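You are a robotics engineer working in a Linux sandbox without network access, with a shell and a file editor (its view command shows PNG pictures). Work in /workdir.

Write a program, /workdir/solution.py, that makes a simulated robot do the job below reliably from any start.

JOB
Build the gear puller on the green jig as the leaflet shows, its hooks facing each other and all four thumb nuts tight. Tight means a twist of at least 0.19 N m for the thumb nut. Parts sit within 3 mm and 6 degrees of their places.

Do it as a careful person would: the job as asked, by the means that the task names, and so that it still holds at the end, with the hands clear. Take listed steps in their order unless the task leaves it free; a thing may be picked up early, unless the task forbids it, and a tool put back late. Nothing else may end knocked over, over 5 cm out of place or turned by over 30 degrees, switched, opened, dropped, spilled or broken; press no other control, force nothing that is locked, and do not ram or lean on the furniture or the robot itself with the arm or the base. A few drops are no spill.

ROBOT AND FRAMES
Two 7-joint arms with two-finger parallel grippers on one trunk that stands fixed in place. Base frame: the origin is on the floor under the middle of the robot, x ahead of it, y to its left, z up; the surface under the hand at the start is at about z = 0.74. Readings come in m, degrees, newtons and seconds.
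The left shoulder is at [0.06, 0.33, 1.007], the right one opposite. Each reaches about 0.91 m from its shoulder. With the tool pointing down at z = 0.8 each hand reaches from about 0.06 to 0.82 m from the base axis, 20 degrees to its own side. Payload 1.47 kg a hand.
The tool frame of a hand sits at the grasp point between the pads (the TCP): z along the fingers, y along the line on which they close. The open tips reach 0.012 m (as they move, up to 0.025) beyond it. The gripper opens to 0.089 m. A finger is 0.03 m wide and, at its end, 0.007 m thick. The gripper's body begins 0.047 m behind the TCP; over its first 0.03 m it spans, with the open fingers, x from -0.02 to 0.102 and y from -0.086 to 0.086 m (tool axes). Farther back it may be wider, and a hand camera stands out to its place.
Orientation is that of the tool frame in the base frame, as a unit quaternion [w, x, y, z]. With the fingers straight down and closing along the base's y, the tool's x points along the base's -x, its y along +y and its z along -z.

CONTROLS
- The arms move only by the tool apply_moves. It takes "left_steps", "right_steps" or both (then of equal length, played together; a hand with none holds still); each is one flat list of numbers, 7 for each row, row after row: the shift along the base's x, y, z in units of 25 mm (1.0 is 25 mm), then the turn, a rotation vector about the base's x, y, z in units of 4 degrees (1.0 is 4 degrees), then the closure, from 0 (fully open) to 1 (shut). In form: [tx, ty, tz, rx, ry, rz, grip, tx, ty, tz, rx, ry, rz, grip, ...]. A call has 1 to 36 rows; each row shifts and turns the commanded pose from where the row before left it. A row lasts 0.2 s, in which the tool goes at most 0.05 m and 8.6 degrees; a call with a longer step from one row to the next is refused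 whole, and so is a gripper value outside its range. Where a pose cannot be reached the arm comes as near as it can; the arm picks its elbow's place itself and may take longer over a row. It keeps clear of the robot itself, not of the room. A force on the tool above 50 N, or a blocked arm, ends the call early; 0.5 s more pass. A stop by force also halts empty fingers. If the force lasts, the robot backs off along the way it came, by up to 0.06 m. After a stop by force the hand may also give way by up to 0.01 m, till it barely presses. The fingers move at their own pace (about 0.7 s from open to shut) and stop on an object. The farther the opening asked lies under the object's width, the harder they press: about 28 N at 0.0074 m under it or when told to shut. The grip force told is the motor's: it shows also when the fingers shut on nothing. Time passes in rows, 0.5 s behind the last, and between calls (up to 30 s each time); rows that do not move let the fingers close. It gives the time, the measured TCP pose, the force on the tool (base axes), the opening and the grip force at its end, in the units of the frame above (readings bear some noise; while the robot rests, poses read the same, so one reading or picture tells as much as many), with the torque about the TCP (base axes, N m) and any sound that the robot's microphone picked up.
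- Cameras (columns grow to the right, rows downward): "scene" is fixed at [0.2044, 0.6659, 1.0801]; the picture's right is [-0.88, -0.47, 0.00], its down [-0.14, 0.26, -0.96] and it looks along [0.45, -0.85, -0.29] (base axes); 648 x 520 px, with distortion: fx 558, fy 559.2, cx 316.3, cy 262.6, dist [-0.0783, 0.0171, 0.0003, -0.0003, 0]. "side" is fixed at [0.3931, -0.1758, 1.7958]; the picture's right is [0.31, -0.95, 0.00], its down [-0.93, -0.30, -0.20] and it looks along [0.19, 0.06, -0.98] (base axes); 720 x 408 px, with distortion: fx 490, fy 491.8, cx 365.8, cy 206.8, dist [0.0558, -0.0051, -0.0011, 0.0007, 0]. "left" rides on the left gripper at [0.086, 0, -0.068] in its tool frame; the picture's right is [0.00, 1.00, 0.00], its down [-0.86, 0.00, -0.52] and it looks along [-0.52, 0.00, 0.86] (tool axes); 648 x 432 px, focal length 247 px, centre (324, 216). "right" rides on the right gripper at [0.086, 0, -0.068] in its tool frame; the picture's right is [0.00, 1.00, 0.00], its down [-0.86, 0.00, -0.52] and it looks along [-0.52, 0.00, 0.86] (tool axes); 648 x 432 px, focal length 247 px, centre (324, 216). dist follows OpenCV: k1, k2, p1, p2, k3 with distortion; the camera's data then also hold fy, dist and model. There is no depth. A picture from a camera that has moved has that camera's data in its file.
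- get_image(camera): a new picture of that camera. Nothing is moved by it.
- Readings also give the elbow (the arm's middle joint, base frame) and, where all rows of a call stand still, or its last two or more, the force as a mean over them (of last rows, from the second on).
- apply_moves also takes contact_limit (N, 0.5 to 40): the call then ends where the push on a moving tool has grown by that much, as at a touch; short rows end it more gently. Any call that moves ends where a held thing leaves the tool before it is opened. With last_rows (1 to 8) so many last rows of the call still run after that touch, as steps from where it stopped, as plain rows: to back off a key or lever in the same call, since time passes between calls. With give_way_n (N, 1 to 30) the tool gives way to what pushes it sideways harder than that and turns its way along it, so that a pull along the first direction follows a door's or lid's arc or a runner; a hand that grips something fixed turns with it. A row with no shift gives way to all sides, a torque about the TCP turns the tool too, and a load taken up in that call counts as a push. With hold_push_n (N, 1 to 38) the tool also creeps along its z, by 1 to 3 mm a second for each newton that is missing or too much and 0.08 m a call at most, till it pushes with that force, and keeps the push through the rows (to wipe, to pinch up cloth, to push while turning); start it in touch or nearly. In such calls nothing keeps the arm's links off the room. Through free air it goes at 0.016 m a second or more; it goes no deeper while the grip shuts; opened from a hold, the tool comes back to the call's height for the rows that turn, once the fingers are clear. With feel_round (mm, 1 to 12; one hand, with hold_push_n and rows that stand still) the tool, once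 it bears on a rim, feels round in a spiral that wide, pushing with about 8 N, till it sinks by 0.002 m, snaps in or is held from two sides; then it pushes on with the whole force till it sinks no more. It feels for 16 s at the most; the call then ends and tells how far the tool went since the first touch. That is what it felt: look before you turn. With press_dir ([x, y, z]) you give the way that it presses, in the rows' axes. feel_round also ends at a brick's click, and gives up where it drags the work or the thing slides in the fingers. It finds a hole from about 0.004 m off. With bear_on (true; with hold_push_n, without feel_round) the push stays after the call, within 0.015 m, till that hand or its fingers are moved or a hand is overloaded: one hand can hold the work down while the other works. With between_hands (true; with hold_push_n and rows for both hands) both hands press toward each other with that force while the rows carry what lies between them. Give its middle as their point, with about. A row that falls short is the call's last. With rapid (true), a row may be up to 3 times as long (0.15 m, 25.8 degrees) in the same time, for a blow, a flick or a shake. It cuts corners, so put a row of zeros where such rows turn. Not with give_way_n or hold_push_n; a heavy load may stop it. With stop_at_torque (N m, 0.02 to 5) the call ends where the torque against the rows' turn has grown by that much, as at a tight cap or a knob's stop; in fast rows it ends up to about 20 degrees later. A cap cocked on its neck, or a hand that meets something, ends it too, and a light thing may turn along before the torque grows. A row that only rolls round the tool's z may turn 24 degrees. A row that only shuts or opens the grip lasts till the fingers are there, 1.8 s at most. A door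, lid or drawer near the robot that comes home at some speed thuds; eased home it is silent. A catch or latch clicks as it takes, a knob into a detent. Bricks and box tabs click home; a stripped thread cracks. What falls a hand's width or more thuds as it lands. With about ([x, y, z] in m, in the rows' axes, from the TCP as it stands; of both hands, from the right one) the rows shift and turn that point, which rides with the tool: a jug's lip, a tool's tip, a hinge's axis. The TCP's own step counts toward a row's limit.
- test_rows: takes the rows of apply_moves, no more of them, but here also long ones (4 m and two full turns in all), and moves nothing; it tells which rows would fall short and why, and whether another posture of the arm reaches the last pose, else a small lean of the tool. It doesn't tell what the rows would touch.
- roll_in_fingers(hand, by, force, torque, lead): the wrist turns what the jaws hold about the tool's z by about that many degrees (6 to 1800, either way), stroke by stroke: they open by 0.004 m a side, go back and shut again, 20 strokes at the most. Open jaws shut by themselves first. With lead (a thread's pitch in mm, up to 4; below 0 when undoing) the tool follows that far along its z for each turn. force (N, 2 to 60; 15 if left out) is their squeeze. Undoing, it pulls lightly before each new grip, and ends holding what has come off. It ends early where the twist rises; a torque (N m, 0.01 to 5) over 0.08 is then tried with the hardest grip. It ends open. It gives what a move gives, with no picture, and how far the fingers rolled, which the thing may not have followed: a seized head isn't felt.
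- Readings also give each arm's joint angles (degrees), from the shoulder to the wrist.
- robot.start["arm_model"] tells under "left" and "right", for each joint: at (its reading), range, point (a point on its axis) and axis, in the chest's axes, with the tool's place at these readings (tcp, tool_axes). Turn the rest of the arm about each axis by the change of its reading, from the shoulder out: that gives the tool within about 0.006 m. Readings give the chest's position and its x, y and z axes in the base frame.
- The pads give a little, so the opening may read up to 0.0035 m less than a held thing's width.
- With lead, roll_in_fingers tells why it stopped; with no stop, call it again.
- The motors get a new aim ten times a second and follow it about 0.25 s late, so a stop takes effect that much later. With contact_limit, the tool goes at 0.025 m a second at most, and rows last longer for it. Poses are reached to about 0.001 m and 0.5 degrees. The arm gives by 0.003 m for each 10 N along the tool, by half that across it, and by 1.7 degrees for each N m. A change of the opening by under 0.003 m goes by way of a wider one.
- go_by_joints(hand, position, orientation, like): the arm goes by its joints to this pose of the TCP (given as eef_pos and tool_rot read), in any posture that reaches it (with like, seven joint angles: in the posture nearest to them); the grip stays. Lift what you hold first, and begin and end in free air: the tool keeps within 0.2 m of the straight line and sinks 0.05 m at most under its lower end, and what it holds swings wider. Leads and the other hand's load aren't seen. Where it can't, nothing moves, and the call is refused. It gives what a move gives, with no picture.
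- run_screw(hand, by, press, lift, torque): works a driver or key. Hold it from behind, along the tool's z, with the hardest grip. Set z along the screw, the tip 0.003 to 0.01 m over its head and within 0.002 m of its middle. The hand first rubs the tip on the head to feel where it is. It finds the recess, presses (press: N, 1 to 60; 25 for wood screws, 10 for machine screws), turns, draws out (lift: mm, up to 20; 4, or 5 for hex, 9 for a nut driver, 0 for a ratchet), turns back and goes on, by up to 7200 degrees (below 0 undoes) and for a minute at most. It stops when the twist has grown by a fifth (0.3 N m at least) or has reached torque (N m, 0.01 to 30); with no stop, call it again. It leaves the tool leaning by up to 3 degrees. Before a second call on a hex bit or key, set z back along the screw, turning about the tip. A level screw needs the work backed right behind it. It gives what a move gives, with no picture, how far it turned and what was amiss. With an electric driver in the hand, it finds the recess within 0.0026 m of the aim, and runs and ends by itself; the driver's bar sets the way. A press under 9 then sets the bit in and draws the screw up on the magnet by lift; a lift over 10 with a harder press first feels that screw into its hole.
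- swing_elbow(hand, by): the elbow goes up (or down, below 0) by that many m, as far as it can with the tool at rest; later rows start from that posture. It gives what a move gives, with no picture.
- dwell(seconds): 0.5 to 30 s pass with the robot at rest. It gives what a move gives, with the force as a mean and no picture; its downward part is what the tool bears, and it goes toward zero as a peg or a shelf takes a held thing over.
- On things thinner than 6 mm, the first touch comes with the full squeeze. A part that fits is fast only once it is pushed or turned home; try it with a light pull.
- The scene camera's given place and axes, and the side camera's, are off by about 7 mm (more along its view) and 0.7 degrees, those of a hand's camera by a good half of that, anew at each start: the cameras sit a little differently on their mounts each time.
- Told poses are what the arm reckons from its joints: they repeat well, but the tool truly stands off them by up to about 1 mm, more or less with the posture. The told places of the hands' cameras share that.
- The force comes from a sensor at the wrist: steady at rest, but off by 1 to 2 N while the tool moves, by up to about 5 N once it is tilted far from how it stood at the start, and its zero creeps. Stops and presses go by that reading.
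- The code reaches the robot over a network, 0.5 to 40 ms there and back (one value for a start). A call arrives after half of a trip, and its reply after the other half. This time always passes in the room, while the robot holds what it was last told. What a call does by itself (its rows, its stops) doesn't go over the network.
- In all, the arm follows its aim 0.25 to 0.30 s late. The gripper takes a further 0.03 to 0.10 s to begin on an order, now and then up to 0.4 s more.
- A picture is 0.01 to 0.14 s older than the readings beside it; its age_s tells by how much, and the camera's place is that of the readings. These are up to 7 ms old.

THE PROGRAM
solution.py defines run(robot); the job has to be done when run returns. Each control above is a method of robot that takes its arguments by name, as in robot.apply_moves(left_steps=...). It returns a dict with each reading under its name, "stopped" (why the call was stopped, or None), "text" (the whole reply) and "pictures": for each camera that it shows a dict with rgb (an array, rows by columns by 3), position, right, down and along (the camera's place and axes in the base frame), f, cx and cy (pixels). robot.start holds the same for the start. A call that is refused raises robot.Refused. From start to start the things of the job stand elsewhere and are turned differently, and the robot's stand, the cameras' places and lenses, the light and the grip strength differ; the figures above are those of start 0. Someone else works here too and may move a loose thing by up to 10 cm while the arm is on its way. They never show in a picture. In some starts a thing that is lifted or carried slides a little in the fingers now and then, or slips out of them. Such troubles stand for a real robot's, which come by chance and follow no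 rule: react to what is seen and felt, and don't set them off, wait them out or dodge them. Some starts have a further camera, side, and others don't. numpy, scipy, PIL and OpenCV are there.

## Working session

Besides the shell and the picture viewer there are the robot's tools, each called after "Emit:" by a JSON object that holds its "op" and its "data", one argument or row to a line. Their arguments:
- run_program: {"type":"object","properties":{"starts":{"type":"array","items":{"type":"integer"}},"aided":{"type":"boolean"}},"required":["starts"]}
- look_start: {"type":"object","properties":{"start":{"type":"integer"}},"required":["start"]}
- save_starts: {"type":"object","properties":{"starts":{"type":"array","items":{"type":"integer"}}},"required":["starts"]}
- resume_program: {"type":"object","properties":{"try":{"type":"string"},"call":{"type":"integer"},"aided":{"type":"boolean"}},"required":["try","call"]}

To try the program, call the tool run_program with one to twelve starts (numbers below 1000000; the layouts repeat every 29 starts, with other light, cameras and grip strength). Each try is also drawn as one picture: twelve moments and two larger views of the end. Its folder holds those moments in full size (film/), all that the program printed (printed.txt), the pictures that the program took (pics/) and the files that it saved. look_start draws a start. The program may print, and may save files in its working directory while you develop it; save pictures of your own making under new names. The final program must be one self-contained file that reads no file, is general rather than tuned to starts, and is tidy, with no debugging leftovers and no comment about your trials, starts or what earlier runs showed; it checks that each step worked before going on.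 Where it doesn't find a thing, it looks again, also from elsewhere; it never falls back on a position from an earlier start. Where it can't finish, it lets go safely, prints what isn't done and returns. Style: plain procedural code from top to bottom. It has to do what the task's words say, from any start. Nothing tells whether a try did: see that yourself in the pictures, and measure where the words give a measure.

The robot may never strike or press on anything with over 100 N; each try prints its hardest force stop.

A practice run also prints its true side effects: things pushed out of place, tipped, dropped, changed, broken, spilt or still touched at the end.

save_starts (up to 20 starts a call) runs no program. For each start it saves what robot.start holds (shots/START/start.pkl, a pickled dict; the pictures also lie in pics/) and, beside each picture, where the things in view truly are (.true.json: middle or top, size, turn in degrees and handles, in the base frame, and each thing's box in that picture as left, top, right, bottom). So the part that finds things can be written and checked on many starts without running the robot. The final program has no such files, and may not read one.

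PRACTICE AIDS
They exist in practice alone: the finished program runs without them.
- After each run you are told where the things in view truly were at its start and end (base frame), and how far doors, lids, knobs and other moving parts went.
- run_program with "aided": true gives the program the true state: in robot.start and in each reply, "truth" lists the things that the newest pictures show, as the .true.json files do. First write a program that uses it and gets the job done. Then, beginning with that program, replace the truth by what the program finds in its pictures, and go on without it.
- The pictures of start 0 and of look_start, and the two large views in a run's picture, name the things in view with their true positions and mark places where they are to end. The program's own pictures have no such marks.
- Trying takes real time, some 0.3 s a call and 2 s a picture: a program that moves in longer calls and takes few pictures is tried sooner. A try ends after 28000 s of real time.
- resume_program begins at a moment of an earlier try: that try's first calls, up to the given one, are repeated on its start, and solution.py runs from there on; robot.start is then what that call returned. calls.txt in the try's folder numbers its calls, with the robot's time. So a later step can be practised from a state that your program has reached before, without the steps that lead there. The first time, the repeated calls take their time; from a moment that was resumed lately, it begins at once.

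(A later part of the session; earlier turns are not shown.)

```bash
cd /workdir && cat src/a_geometry.py src/b_shapes.py
```

```text
from functools import lru_cache
from itertools import product

import cv2
import numpy as np
from scipy import fft
from scipy.spatial import ConvexHull
from scipy.spatial.distance import cdist
from scipy.spatial.transform import Rotation

MM = 0.001
UP = np.array([0.0, 0.0, 1.0])


# ---------------------------------------------------------------- poses (4 x 4 matrices)

def pose(at=(0, 0, 0), turn=(0, 0, 0)):
    """A pose from a place and a rotation vector in degrees."""
    out = np.eye(4)
    out[:3, :3] = cv2.Rodrigues(np.radians(np.array(turn, float)))[0]
    out[:3, 3] = at
    return out


def flat(x, y, z, yaw=0.0):
    return pose((x, y, z), (0, 0, yaw))


def inverse(frame):
    out = np.eye(4)
    out[:3, :3] = frame[:3, :3].T
    out[:3, 3] = -frame[:3, :3].T @ frame[:3, 3]
    return out


def apply(frame, points):
    return np.asarray(points) @ frame[:3, :3].T + frame[:3, 3]


def shifted(frame, by):
    out = frame.copy()
    out[:3, 3] += by
    return out


def turn_between(start, end):
    """The rotation vector (degrees, outer axes) that turns one pose into another."""
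    return Rotation.from_matrix(end[:3, :3] @ start[:3, :3].T).as_rotvec(degrees=True)


def azimuth(vector):
    return np.degrees(np.arctan2(vector[1], vector[0]))


def wrapped(angle, period=360):
    return (angle + period / 2) % period - period / 2


def length(vector):
    return np.linalg.norm(vector)


def unit(vector):
    return vector / np.linalg.norm(vector, axis=-1, keepdims=True)


def raised(frame, by):
    return shifted(frame, UP * by)


def swung(frame, point, angle):
    """A pose turned about the upright through a point."""
    return pose(point, UP * angle) @ pose(-point) @ frame


# ---------------------------------------------------------------- shapes, given in mm

def arc(radius, x=0.0, y=0.0, count=24, start=0.0, span=None):
    steps = np.arange(count) * (360 / count if span is None else span / (count - 1))
    angles = np.radians(start + steps)
    return np.column_stack([x + radius * np.cos(angles), y + radius * np.sin(angles)])


def oblong(x0, x1, y0, y1):
    return np.array([[x0, y0], [x1, y0], [x1, y1], [x0, y1]], float)


def at_height(outline, z):
    return np.column_stack([outline, np.full(len(outline), z)])


def prism(outline, z0, z1):
    return np.vstack([at_height(outline, z0), at_height(outline, z1)])


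def solid_shape(pieces):
    """Convex pieces as their faces' planes and their corners."""
    planes = [np.unique(ConvexHull(piece).equations.round(5), axis=0) * [1, 1, 1, MM] for piece in pieces]
    return {"solids": planes, "pieces": [piece * MM for piece in pieces], "corners": np.vstack(pieces) * MM}


def make_shape(pieces, holes=(), spacing=1.5):
    """Convex pieces and the rims of holes, as solids and as points along their edges.

    Each edge point has its direction and the normals of the two faces that meet there.
    """
    edges, shape = [], solid_shape(pieces)
    for number, piece in enumerate(pieces):
        hull = ConvexHull(piece)
        for face, (corners, beside) in enumerate(zip(hull.simplices, hull.neighbors)):
            for k, other in enumerate(beside):
                first, second = hull.equations[face, :3], hull.equations[other, :3]
                if other > face and first @ second < 0.9999:
                    edges.append((piece[corners[k - 1]], piece[corners[k - 2]], first, second, number))
    for outline, z, normal in holes:
        rim = at_height(outline, z)
        for a, b in zip(rim, np.roll(rim, -1, axis=0)):
            edges.append((a, b, normal * UP, unit(np.cross(UP, b - a)), -1))
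    rows = []
    for a, b, first, second, number in edges:
        count = max(1, round(length(b - a) / spacing))
        for share in (np.arange(count) + 0.5) / count:
            rows.append([*(a + share * (b - a)), *unit(b - a), *first, *second, length(b - a) / count, number])
    rows = np.array(rows)
    for number, solid in enumerate(shape["solids"]):
        covered = (rows[:, :3] * MM @ solid[:, :3].T + solid[:, 3]).max(axis=1) < 0.1 * MM
        rows = rows[~covered | (rows[:, 13] == number) | (rows[:, 13] < 0)]
    return {"points": rows[:, :3] * MM, "along": rows[:, 3:6], "first": rows[:, 6:9], "second": rows[:, 9:12],
            "weight": rows[:, 12] / spacing, **shape}


def wire_shape(lines):
    """A shape of straight edges that always show, each given as (start, end, number of points) and mirrored in y."""
    points, along = [], []
    for (start, end, count), mirror in product(lines, np.array([[1, 1, 1], [1, -1, 1]])):
        points += list(np.linspace(start * mirror, end * mirror, 2 * count + 1)[1::2])
        along += [unit(end * mirror - start * mirror)] * count
    facing = np.tile([1.0, 0, 0], (len(points), 1))
    return {"points": np.array(points) * MM, "along": np.array(along), "first": facing, "second": -facing,
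            "weight": np.ones(len(points)), "solids": []}


def placed_shape(shape, frame):
    """The same shape, given in a frame in which it has this pose."""
    return {"weight": shape["weight"], "solids": [solid @ inverse(frame) for solid in shape["solids"]],
            "pieces": [apply(frame, piece) for piece in shape["pieces"]],
            **{key: apply(frame, shape[key]) for key in ("points", "corners")},
            **{key: shape[key] @ frame[:3, :3].T for key in ("along", "first", "second")}}


# ---------------------------------------------------------------- the parts, the jig and the gripper

TABLE = 0.74
JIG_TOP = 0.752
FAR_POCKET, NEAR_POCKET = np.array([64.5, 32.0]), np.array([15.0, 56.0])
BOLT_HEAD, BOLT_LENGTH, STRAP_THICK, LEG_THICK, NUT_HEIGHT = 5.3, 39.3, 4.0, 16.0, 15.0
RAIL_TOP = 0.755
FLOORS = (TABLE, JIG_TOP, RAIL_TOP)
LEAFLET_WIDTH, LEAFLET_SLOPE = 0.42, 2.55
THREAD_PITCH = 1.25


def across_x(radius, x, z):
    return np.column_stack([np.full(16, x), arc(radius, count=16) + [0, z]])


def leg_shape():
    """A leg with its eye at the origin, its shank along -x and its hook towards +y."""
    shank = np.vstack([arc(9.3, count=17, start=-100, span=200), [[-12, 8.1], [-85, 5.3], [-85, -5.3], [-12, -8.1]]])
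    foot = np.array([[-85, 5.3], [-92.2, 19.3], [-94.6, 19.0], [-96.6, -1.8], [-91.6, -5.4], [-85, -5.3]])
    return make_shape([prism(outline, 0.5, 15.5) for outline in (shank, foot)],
                      [(arc(5.1, count=16), 16, 1), (arc(5.1, count=16), 0, -1)])


def jig_shape():
    pieces, holes = [prism(oblong(-86, 86, -84, 84), -12, 0)], []
    for side in (1, -1):
        pieces.append(prism(oblong(-56, -44, side * 40, side * 76), 0, 4))
        for y in (45.7, 70.3):
            pieces.append(np.vstack([at_height(arc(3, -50, side * y, 12), 4), at_height(arc(2, -50, side * y, 12), 14)]))
        for x, y in (FAR_POCKET, NEAR_POCKET):
            holes.append((arc(8.78, x, side * y, 6, 30), 0, 1))
    return make_shape(pieces, holes, 2.0)


STRAP_OUTLINE = np.vstack([arc(10, 27.5, 0, 13, -90, 180), arc(10, -27.5, 0, 13, 90, 180)])
YOKE_OUTLINE = np.vstack([arc(9.8, 0, 32, 13, 5, 170), [[-13, 9.5], [-13, -9.5]],
                          arc(9.8, 0, -32, 13, 185, 170), [[13, -9.5], [13, 9.5]]])
SHAPES = {
    "bolt": make_shape([prism(arc(7.3, count=6), 0, BOLT_HEAD),
                        np.vstack([prism(arc(3.95, count=20), BOLT_HEAD, 37.3), at_height(arc(2.95, count=20), BOLT_LENGTH)])]),
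    "nut": make_shape([prism(arc(11.5, count=32), 3.8, NUT_HEIGHT), prism(arc(8), 0, 3.8)],
                      [(arc(4.2, count=16), NUT_HEIGHT, 1), (arc(4.2, count=16), 0, -1)]),
    "strap": make_shape([prism(STRAP_OUTLINE, 0.5, 3.5)], [(arc(4.9, x, 0, 16), 3.5, 1) for x in (27.5, -27.5)]),
    "yoke": make_shape([prism(YOKE_OUTLINE, 0.4, 15.5),
                        np.vstack([across_x(0.5, -68, 8), across_x(5.2, -58, 8), across_x(5.2, 52.2, 8)]),
                        prism(oblong(52.2, 65.7, -6.6, 6.6), 1.4, 14.6)],
                       [(arc(5.1, 0, y, 16), 16, 1) for y in (32, -32)]),
    "leg": leg_shape(),
    "jig": jig_shape(),
    "rest": make_shape([prism(oblong(-100, 100, -25, 25), 0, 5)] + [prism(oblong(-100, 100, y, y + 8), 5, 14.4) for y in (-20, 12)]),
}

# The ways in which a part may lie, as its pose over the floor. A kind's last word names the part.
FALLEN = {"lying bolt": pose((-0.020, 0, 0.0069), (0, 94.5, 0)) @ flat(0, 0, 0, 30),
          "lying nut": pose((-0.0095, 0, 0.0116), (0, 90, 0)),
          "upturned nut": pose((0, 0, NUT_HEIGHT * MM), (0, 180, 0)),
          "hook-up leg": pose((0, 0, 0.0093), (0, -2.4, 0)) @ pose((0, 0.008, 0), (90, 0, 0)),
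          "hook-down leg": pose((0, 0, 0.0093), (0, 6.2, 0)) @ pose((0, -0.008, 0), (-90, 0, 0))}
LIES = {"yoke": pose(), "left leg": pose((0, 0, LEG_THICK * MM), (180, 0, 0)), "right leg": pose(),
        "nut": pose(), "strap": pose(), "bolt": pose(), **FALLEN}
SHAPES.update({kind: placed_shape(SHAPES[kind.split()[-1]], frame) for kind, frame in LIES.items()})

MOUNT = pose((0.0862, 0, -0.0676))
MOUNT[:3, :3] = np.transpose([[0, 1, 0], [-0.85587, 0, -0.5172], [-0.5172, 0, 0.85587]])
WIDE_OPEN = 0.0889


def tip_reach(opening):
    """How far the fingertips reach beyond the TCP at this opening."""
    return np.sqrt(0.055 ** 2 - (opening / 2 - 0.009) ** 2) - 0.030


def finger_pieces(opening):
    """The fingers, their links and the palm as convex pieces, in mm in the tool's frame."""
    pad, tip = opening / 2 / MM, tip_reach(opening) / MM
    pieces = [prism(oblong(-38, 38, -60, 60), -140, -51)]
    for side in (1, -1):
        pieces.append(prism(oblong(-15.5, 15.5, side * pad, side * (pad + 7)), tip - 38, tip))
        pieces.append(prism(oblong(-8, 8, side * (pad + 1), side * (pad + 14.5)), tip - 42, tip - 14))
        pieces.append(np.vstack([at_height(oblong(-16, 16, side * (pad + 1), side * (pad + 15)), tip - 40),
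                                 at_height(oblong(-16, 16, side * (pad + 3), side * (pad + 29)), tip - 58),
                                 at_height(oblong(-20, 20, side * 10, side * 58), -75)]))
    return pieces
```

```bash
cd /workdir && cat src/c_fit.py src/d_find.py
```

```text
# ---------------------------------------------------------------- fitting shapes to the edges in pictures

def to_pixels(picture, points):
    """Pixels of points that are given in the camera's frame."""
    return points[..., :2] / np.maximum(points[..., 2:], MM) * picture["f"] + picture["centre"]


def hidden(points, eye, solids, margin):
    """Which points have one of the solids, grown by the margin, between them and the eye."""
    out = np.zeros(len(points), bool)
    for solid in solids:
        room = margin - points @ solid[:, :3].T - solid[:, 3]
        rate = (eye - points) @ solid[:, :3].T
        share = room / np.where(np.abs(rate) < 1e-9, 1e-9, rate)
        enter = np.where(rate <= -1e-9, share, 0).max(axis=1, initial=0)
        leave = np.where(rate > -1e-9, share, 1).min(axis=1, initial=1)
        out |= enter < leave
    return out


def visible_edges(picture, shape, frame, blockers):
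    """The edge points that show when the shape has this pose in the camera's frame."""
    eye = inverse(frame)[:3, 3]
    sight = unit(eye - shape["points"])
    first, second = (sight * shape["first"]).sum(axis=1), (sight * shape["second"]).sum(axis=1)
    sharp = (shape["first"] * shape["second"]).sum(axis=1) < 0.6
    outline = first * second < 0
    shown = np.flatnonzero(outline | (sharp & (first > 0) & (second > 0)))
    shown = shown[~hidden(shape["points"][shown], eye, shape["solids"], -0.3 * MM)]
    seen = apply(frame, shape["points"][shown])
    pixels = to_pixels(picture, seen)
    keep = ((pixels > 3) & (pixels < np.array(picture["rgb"].shape[1::-1]) - 4)).all(axis=1)
    for other, place in blockers:
        back = inverse(place)
        keep[keep] = ~hidden(apply(back, seen[keep]), back[:3, 3], other["solids"], 0.8 * MM)
    return shown[keep]


def find_edges(picture, shape, frame, shown, span):
    """Looks across each shown edge point for steps in colour, up to span pixels off."""
    points = shape["points"][shown]
    pixels = to_pixels(picture, apply(frame, points))
    run = to_pixels(picture, apply(frame, points + MM * shape["along"][shown])) - pixels
    along = unit(run + 1e-9)
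    across = along[:, ::-1] * [1, -1]
    offsets = np.arange(-span - 1.5, span + 1.6, 0.5)
    grid = pixels[:, None] + offsets[:, None] * across[:, None]
    colour = sum(cv2.remap(picture["smooth"], (grid + side * along[:, None]).astype(np.float32), None,
                           cv2.INTER_CUBIC, borderMode=cv2.BORDER_REPLICATE) for side in (-0.8, 0, 0.8)) / 3
    step = np.linalg.norm(colour[:, 2:] - colour[:, :-2], axis=2)
    left, middle, right = step[:, :-2], step[:, 1:-1], step[:, 2:]
    peak = (middle > left) & (middle >= right)
    where = offsets[2:-2] + 0.25 * (right - left) / np.maximum(2 * middle - left - right, 1e-6)
    contrast = middle / (colour[:, 2:-2].mean(axis=2) + 40)
    strength = np.where(peak, contrast ** 2 / (contrast ** 2 + 0.1 ** 2), 0)
    weight = shape["weight"][shown] * np.minimum(np.linalg.norm(run, axis=1), 2.0)
    return pixels, across, np.where(peak, where, 0), strength, weight


def fit(terms, spread, spans=(4, 2, 1.5)):
    """Finds the values that lay shapes on their edges in pictures.

    A term is (picture, shape, function from the values to the pose in the camera's frame, blockers).
    The values start at zero and are expected within spread. Gives the values, the share of each
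    term's edges that was found, and the values' standard errors.
    """
    spread = np.array(spread, float)
    values, nudges = np.zeros(len(spread)), np.diag(spread) * 0.01
    for span in spans:
        slopes, offers, strengths, weights, owners = [], [], [], [], []
        for number, (picture, shape, frame_of, blockers) in enumerate(terms):
            frame = frame_of(values)
            shown = visible_edges(picture, shape, frame, blockers)
            if len(shown):
                pixels, across, where, strength, weight = find_edges(picture, shape, frame, shown, span)
                moved = [to_pixels(picture, apply(frame_of(values + n), shape["points"][shown])) for n in nudges]
                slopes.append(((np.array(moved) - pixels) * across).sum(axis=2).T * 100)
                offers.append(where), strengths.append(strength), weights.append(weight)
                owners.append(np.full(len(shown), number))
        if not slopes:
            return values, np.zeros(len(terms)), spread
        slope, offer, strength, weight, owner = map(np.concatenate, (slopes, offers, strengths, weights, owners))
        change, rows = np.zeros(len(spread)), np.arange(len(slope))
        for width in np.geomspace(span * 0.6, max(0.5, span * 0.25), 5):
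            support = strength * np.exp(-0.5 * ((offer - (slope @ change)[:, None]) / width) ** 2)
            best = support.argmax(axis=1)
            trust = support[rows, best] * weight
            normal = slope.T @ (slope * trust[:, None]) + np.eye(len(spread)) * 2
            change = np.linalg.solve(normal, slope.T @ (offer[rows, best] * trust) - 2 * values / spread)
        values = values + change * spread
    found = np.bincount(owner, trust, len(terms)) / np.maximum(np.bincount(owner, weight, len(terms)), 1e-6)
    return values, found, np.sqrt(2 * np.diag(np.linalg.inv(normal))) * spread


# ---------------------------------------------------------------- finding things in the hands' pictures

FINGER_LINES = [((15.48, 46.2, 9.95), (15.48, 50.3, 9.95), 6), ((15.48, 51.7, 8.45), (15.48, 51.7, -6), 16),
                ((7.48, 58.68, -9), (7.48, 58.68, -27), 20), ((12, 44.72, 10.89), (-11, 44.72, 10.89), 20),
                ((-14.86, 44.72, 6), (-14.86, 44.72, -22), 30), ((6.48, 66, -34.2), (6.48, 78, -46.19), 30)]
LEAFLET_SIDES = [((-3, 210, 0), (70, 210, 186), 60)]
CELL = 1.5 * MM


def loop(outline):
    return np.vstack([outline, outline[:1]])


def leg_looks(hook):
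    outline = np.vstack([arc(9.3, count=13, start=-90, span=180), [[-85, 5.3], [-92.2, 19.3], [-94.6, 19.0], [-96.6, -1.8],
                                                                   [-91.6, -5.4], [-85, -5.3]]])
    return {"origin": 0.044, "yaws": range(0, 360, 4), "skin": at_height(oblong(-70, -20, -2, 2), 16),
            "outlines": [(15.5, loop(shape * [1, hook] + [44, 0])) for shape in (outline, arc(4.8))]}


def spindle_outline(steps):
    """The outline of a round thing on its side, from (x, radius) along it."""
    return loop(np.vstack([steps, np.array(steps[::-1]) * [1, -1]]))


# How each kind of thing looks from above: its outlines at their heights, its possible turns, points that bear its colour.
LOOKS = {
    "bolt": {"yaws": [0], "also": (0, 20, 40), "close": (0, 20, -20), "skin": at_height(arc(1.5, count=6), 38),
             "outlines": [(4, loop(arc(7))), (39, loop(arc(3.4)))]},
    "lying bolt": {"yaws": range(0, 360, 8), "skin": at_height(oblong(-10, 12, -2, 2), 8),
                   "outlines": [(5, spindle_outline([(-20, 7), (-14.7, 7), (-14.6, 4), (19, 4)]))]},
    "nut": {"yaws": [0], "skin": at_height(arc(8, count=12), 15),
            "outlines": [(15, loop(arc(radius))) for radius in (11.5, 4.2, 4.2)]},
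    "upturned nut": {"yaws": [0], "skin": at_height(arc(6.5, count=12), 15), "favour": 0.14,
                     "outlines": [(11, loop(arc(11.5))), (15, loop(arc(4.2))), (15, loop(arc(4.2)))]},
    "lying nut": {"yaws": range(0, 360, 10), "skin": at_height(oblong(-3, 3, -4, 4), 22), "handicap": -0.05,
                  "outlines": [(12, spindle_outline([(-9.5, 8), (-5.7, 8), (-5.6, 11.5), (5.5, 11.5)]))]},
    "strap": {"yaws": range(0, 180, 5), "skin": at_height(oblong(-15, 15, -4, 4), 4),
              "outlines": [(3, loop(outline)) for outline in (STRAP_OUTLINE, arc(4.7, 27.5), arc(4.7, -27.5))]},
    "yoke": {"yaws": range(0, 180, 4), "also": (0, 180), "skin": at_height(oblong(-6, 6, -18, 18), 16),
             "outlines": [(15.5, loop(outline)) for outline in (YOKE_OUTLINE, arc(4.8, 0, 32), arc(4.8, 0, -32))]
             + [(8, np.array([[x * 15, y], [x * 55, y]])) for x in (1, -1) for y in (5.2, -5.2)]},
    "left leg": leg_looks(-1),
    "right leg": leg_looks(1),
    "hook-up leg": {"origin": 0.044, "yaws": range(0, 180, 4), "also": (0, 180), "skin": at_height(oblong(-70, -20, -2, 2), 14),
                    "outlines": [(13, loop(oblong(-52, 53, -7.5, 7.5)))]},
    "hook-down leg": {"origin": 0.044, "yaws": range(0, 180, 4), "also": (0, 180), "skin": at_height(oblong(-70, -20, -2, 2), 21),
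                      "outlines": [(20, loop(oblong(-52, 53, -7.5, 7.5)))], "handicap": 0.07},
    "jig": {"yaws": range(-42, 43, 3), "skin": at_height(arc(78, count=12), 0), "outlines": [(0, loop(oblong(-86, 86, -84, 84)))]},
}


def family(kind):
    return kind.split()[-1]


def camera_mount(pictures):
    """Where the camera sits on its hand, from the open fingers in its pictures."""
    stack = np.array([picture["smooth"] for picture in pictures])
    mount, edges = MOUNT, wire_shape(FINGER_LINES)
    for blend, spans in ((stack.max(axis=0), (30, 24, 16, 10, 6, 4)), (stack.mean(axis=0), (3, 2, 1.5))):
        term = ({**pictures[0], "smooth": blend}, edges, lambda v: inverse(mount @ pose(v[:3], v[3:])), [])
        values, found, _ = fit([term], [6 * MM] * 3 + [0.5] * 3, spans)
        mount = mount @ pose(values[:3], values[3:])
    return mount, found[0]


def set_mount(picture, mount):
    """Gives a picture its camera's pose, and marks what the fingers cover."""
    pieces = finger_pieces(picture["opening"])
    clear = np.ones(picture["rgb"].shape[:2], np.float32)
    for piece in pieces:
        corners = np.clip(to_pixels(picture, apply(inverse(mount), piece * MM)), -9999, 9999)
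        cv2.fillConvexPoly(clear, cv2.convexHull(corners.astype(np.int32)), 0)
    picture.update(mount=mount, view=inverse(picture["tool"] @ mount), fingers=(solid_shape(pieces), inverse(mount)),
                   clear=cv2.erode(clear, np.ones((7, 7)), borderValue=0))


def grid(window):
    """The x and y of the cells in a window (x0, x1, y0, y1), rows along x."""
    return np.meshgrid(np.arange(window[0], window[1], CELL), np.arange(window[2], window[3], CELL), indexing="ij")


def from_above(picture, image, window, z):
    """An image in the picture's pixels, laid out on the window's cells at height z."""
    lens = np.array([[picture["f"], 0, picture["centre"][0]], [0, picture["f"], picture["centre"][1]], [0, 0, 1]])
    warp = lens @ picture["view"][:3] @ [[0, CELL, window[0]], [CELL, 0, window[2]], [0, 0, z], [0, 0, 1]]
    return cv2.warpPerspective(image, warp, grid(window)[0].shape[::-1], flags=cv2.INTER_LINEAR | cv2.WARP_INVERSE_MAP)


def slants(picture, window, z):
    """For each cell, how far it lies aside of the camera for each metre below it, as x + iy."""
    (x, y), eye = grid(window), inverse(picture["view"])[:3, 3]
    return ((x - eye[0] + 1j * (y - eye[1])) / (eye[2] - z) + 1e-9).astype(np.complex64)


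def in_sight(picture, points):
    """Which points the leaflet doesn't hide from the camera."""
    to_sheet = np.array([[1, 0], [0, 1], [-1 / LEAFLET_SLOPE, 0]])
    eye, points = (apply(inverse(picture["leaflet"]), at) @ to_sheet for at in (inverse(picture["view"])[:3, 3], points))
    behind = np.maximum(points[..., 0], 0)
    across = eye[1] + (points[..., 1] - eye[1]) * eye[0] / (eye[0] - behind)
    return (behind == 0) | (np.abs(across) > LEAFLET_WIDTH / 2)


def view_trust(picture, window, z):
    slant, along, (x, y) = slants(picture, window, z), picture["view"][2, :3], grid(window)
    shown = (slant.real * along[0] + slant.imag * along[1] > along[2]) & in_sight(picture, np.dstack([x, y, np.full_like(x, z)]))
    return from_above(picture, picture["clear"], window, z) * shown / (1 + np.abs(slant) ** 4)


def edges_of(image, rows_first, contrast):
    """Edges as complex numbers: the size is the strength, the angle twice the direction."""
    down, right = cv2.Scharr(image, -1, 0, 1) / 16, cv2.Scharr(image, -1, 1, 0) / 16
    edge = ((down + 1j * right if rows_first else right + 1j * down) ** 2).mean(axis=2)
    return -edge / (np.abs(edge) + contrast ** 2)


def edge_field(pictures, window, z):
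    """The edges that lie at height z, as all the pictures show them together."""
    total, weight = 0, 0.1
    for picture in pictures:
        trust = view_trust(picture, window, z)
        total += trust * edges_of(from_above(picture, np.log(picture["smooth"] + 25), window, z), True, 0.15)
        weight += trust
    return total / weight


def shank_field(pictures, window, floor):
    """How well the two sides of an upright bolt show over each cell."""
    total, weight = 0, 0.1
    for picture in pictures:
        plumb, (v, u) = to_pixels(picture, -picture["view"][:3, 2]), np.indices(picture["clear"].shape)
        ray = np.exp(-2j * np.arctan2(v - plumb[1], u - plumb[0]))
        upright = (edges_of(np.log(picture["smooth"] + 25), False, 0.1) * ray).real.astype(np.float32)
        sides = sum(from_above(picture, upright, window, floor + z * MM) for z in range(8, 37, 4)) / 8
        slant, (rows, columns) = slants(picture, window, floor), np.indices(sides.shape, np.float32)
        aside = 1j * slant / np.abs(slant) * np.float32(MM / CELL)
        left, right = (cv2.remap(sides, columns + off * aside.imag, rows + off * aside.real, cv2.INTER_LINEAR) for off in (4, -4))
        trust = view_trust(picture, window, floor + 20 * MM) / (1 + (0.2 / np.maximum(np.abs(slant), 0.01)) ** 2)
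        total += trust * (np.minimum(left, right) / 2 + (left + right) / 4)
        weight += trust
    return total / weight


def match_outlines(fields, outlines, yaws):
    """Slides outlines, given as (height, points in mm), over the edge fields. Gives the best score and yaw per cell."""
    rows, columns = fields[outlines[0][0]].shape
    size = [fft.next_fast_len(cells + 150) for cells in (rows, columns)]
    spectra = {z: fft.fft2(field, size) for z, field in fields.items()}
    best, best_yaw = np.full((rows, columns), -1.0), np.zeros((rows, columns))
    for yaw in yaws:
        patterns, count = {z: np.zeros(size, np.complex64) for z in fields}, 0
        for z, outline in outlines:
            corners = (outline @ [1, 1j]) * np.exp(1j * np.radians(yaw)) * MM / CELL
            way = np.r_[0, np.abs(np.diff(corners)).cumsum()]
            points = np.interp(np.linspace(0, way[-1], int(3 * way[-1]) + 2), way, corners)
            middles, steps = (points[1:] + points[:-1]) / 2, np.diff(points)
            cells = middles.real.round().astype(int), middles.imag.round().astype(int)
            np.add.at(patterns[z], cells, (steps / abs(steps)) ** 2)
            count += len(steps)
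        total = sum(spectra[z] * fft.fft2(patterns[z]).conj() for z in fields)
        score = fft.ifft2(total).real[:rows, :columns] / count
        best, best_yaw = np.maximum(best, score), np.where(score > best, yaw, best_yaw)
    return best, best_yaw


def peaks(score, window, count):
    """The best matches, each as its cell and its x and y."""
    score, out = score.copy(), []
    for _ in range(count):
        row, column = np.unravel_index(score.argmax(), score.shape)
        out.append(((row, column), window[0] + row * CELL, window[2] + column * CELL))
        cv2.circle(score, (int(column), int(row)), int(15 * MM / CELL), -1, -1)
    return out


def best_views(pictures, point, count=4):
    """The pictures that show this point, the nearest first."""
    views = []
    for picture in pictures:
        seen = apply(picture["view"], point)
        u, v = to_pixels(picture, seen).astype(int)
        if 0 <= v < len(picture["clear"]) and 0 <= u < len(picture["clear"].T) and picture["clear"][v, u] and in_sight(picture, point):
            views.append((length(seen), len(views), picture))
    return [picture for _, _, picture in sorted(views)[:count]]


def middle_of(kind, place):
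    corners = SHAPES[kind]["corners"]
    return apply(place, (corners.max(axis=0) + corners.min(axis=0)) / 2)


def fit_thing(pictures, kind, place, spans=(4, 2, 1.5), others=(), free=False):
    """Lays a thing on its edges by sliding and turning it on its floor or, if free, in every way.

    Gives its pose and the share of its edges that was found.
    """
    middle = middle_of(kind, place)

    def moved(values):
        x, y, yaw, z, roll, pitch = np.pad(values, (0, 6 - len(values)))
        return pose(middle + (x, y, z), (roll, pitch, yaw)) @ pose(-middle) @ place

    terms = [(picture, SHAPES[kind], lambda v, view=picture["view"]: view @ moved(v),
              [picture["fingers"]] + [(shape, picture["view"] @ frame) for shape, frame in others])
             for picture in pictures]
    values, found, _ = fit(terms, [4 * MM, 4 * MM, 15 if kind == "bolt" else 5] + [8 * MM, 10, 10] * free, spans)
    return moved(values), found.mean() if len(found) else 0.0


def best_of(fits):
    return max(fits, key=lambda item: item[1])


def fit_fallen(pictures, kind, start):
    """Fits a thing that may have fallen anywhere: flat on one of the floors, or else at any height and slant."""
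    centre, fits = middle_of(kind, pose()), []
    for slant in ((0, 0, 0), (0, 22, 0), (0, -22, 0), (28, 0, 0), (-28, 0, 0)):
        fits.append(fit_thing(pictures, kind, start @ pose(centre, slant) @ pose(-centre), (7, 4, 2, 1.5), free=True))
        if fits[-1][1] > 0.5:
            break
    place, found = best_of(fits)
    x, y, z = apply(place, centre)
    offs = [abs(z - centre[2] - floor) for floor in FLOORS]
    fits = [fit_thing(pictures, kind, flat(x, y, floor, azimuth(place[:, 0])) @ pose(centre * (-1, -1, 0)))
            for floor, off in zip(FLOORS, offs) if off < 0.012]
    return best_of(fits + [(place, found - 0.06)] * bool(place[2, 2] < 0.994 or min(offs) > 0.0035))


def colour_fits(picture, kind, place):
    """Whether a thing is brass, red, green or steel, as its kind should be. The table's colour counts as white."""
    pixels = to_pixels(picture, apply(picture["view"] @ place, LOOKS[kind]["skin"] * MM)).astype(np.float32)[None]
    colours = cv2.remap(picture["smooth"], pixels, None, cv2.INTER_LINEAR, borderMode=cv2.BORDER_REPLICATE)[0]
    red, green, blue = (np.median(colours, axis=0) + 3) / (np.median(picture["smooth"][:200:8, ::8], axis=(0, 1)) + 3)
    steel = blue > 0.85 * red
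    return {"nut": not steel and green > 0.55 * red, "yoke": green < 0.6 * red, "jig": green > red,
            "leg": steel and green < 0.8}.get(family(kind), steel and green > 0.3)


def match_kind(pictures, window, kind, floor):
    """How well a kind of thing fits on a floor at each cell, and at what yaw."""
    looks = LOOKS[kind]
    fields = {z: edge_field(pictures, window, floor + z * MM) for z in {z for z, _ in looks["outlines"]}}
    score, yaw = match_outlines(fields, looks["outlines"], looks["yaws"])
    if kind == "bolt":
        score = np.sqrt(np.maximum(score, 0) * np.maximum(shank_field(pictures, window, floor), 0)) * 1.7
    return score, yaw


def search(pictures, window, kind, count, floor=None):
    """Looks for a kind of thing on a floor or, with none given, at any height. Gives what may be one, with a score."""
    looks, heights = LOOKS[kind], [floor] if floor else TABLE + np.array([0, 13, 28, 42]) * MM
    scores, yaws = np.stack([match_kind(pictures, window, kind, height) for height in heights], axis=-1)
    out = []
    for cell, x, y in peaks(scores.max(axis=2), window, 5 * count):
        match, yaw, z = max(zip(scores[cell], yaws[cell], heights))
        views = best_views(pictures, (x, y, z + 0.01))
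        starts = [flat(x, y, z, yaw + more) @ flat(looks.get("origin", 0), 0, 0) for more in looks.get("also", [0])]
        if len(out) < count and match > 0.15 and any(colour_fits(view, kind, starts[0]) for view in views):
            place, _ = best_of((fit_thing if floor else fit_fallen)(views, kind, start) for start in starts)
            found = np.mean([fit_thing([view], kind, place, (3, 1.5))[1] for view in views])
            score = np.cbrt(match * found ** 2) - looks.get("handicap", 0) - 0.07 * (len(views) == 1)
            out.append({"kind": kind, "pose": place, "score": score})
    return out


def leaflet_foot(pictures, jig):
    """The pose of the leaflet's foot: the long straight edge on the table behind the jig, between the leaflet's sides."""
    window = (jig[0, 3] + 0.14, jig[0, 3] + 0.36, jig[1, 3] - 0.42, jig[1, 3] + 0.42)
    line = np.array([[0, -LEAFLET_WIDTH / 2], [0, LEAFLET_WIDTH / 2]]) / MM
    score, yaws = match_outlines({0: edge_field(pictures, window, TABLE)}, [(0, line)], np.arange(-12, 12.1, 0.5))
    cell, x, y = peaks(score, window, 1)[0]
    sides, fits = wire_shape(LEAFLET_SIDES), []
    for aside in np.arange(-0.042, 0.043, 0.006):
        foot = flat(x, y, TABLE, yaws[cell]) @ flat(0, aside, 0)
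        terms = [(picture, sides, lambda v, at=picture["view"] @ foot: at @ flat(*v, 0), [picture["fingers"]]) for picture in pictures]
        values, found, _ = fit(terms, (MM, 4 * MM))
        fits.append((foot @ flat(0, values[1], 0), found.sum()))
    return best_of(fits)[0]
```

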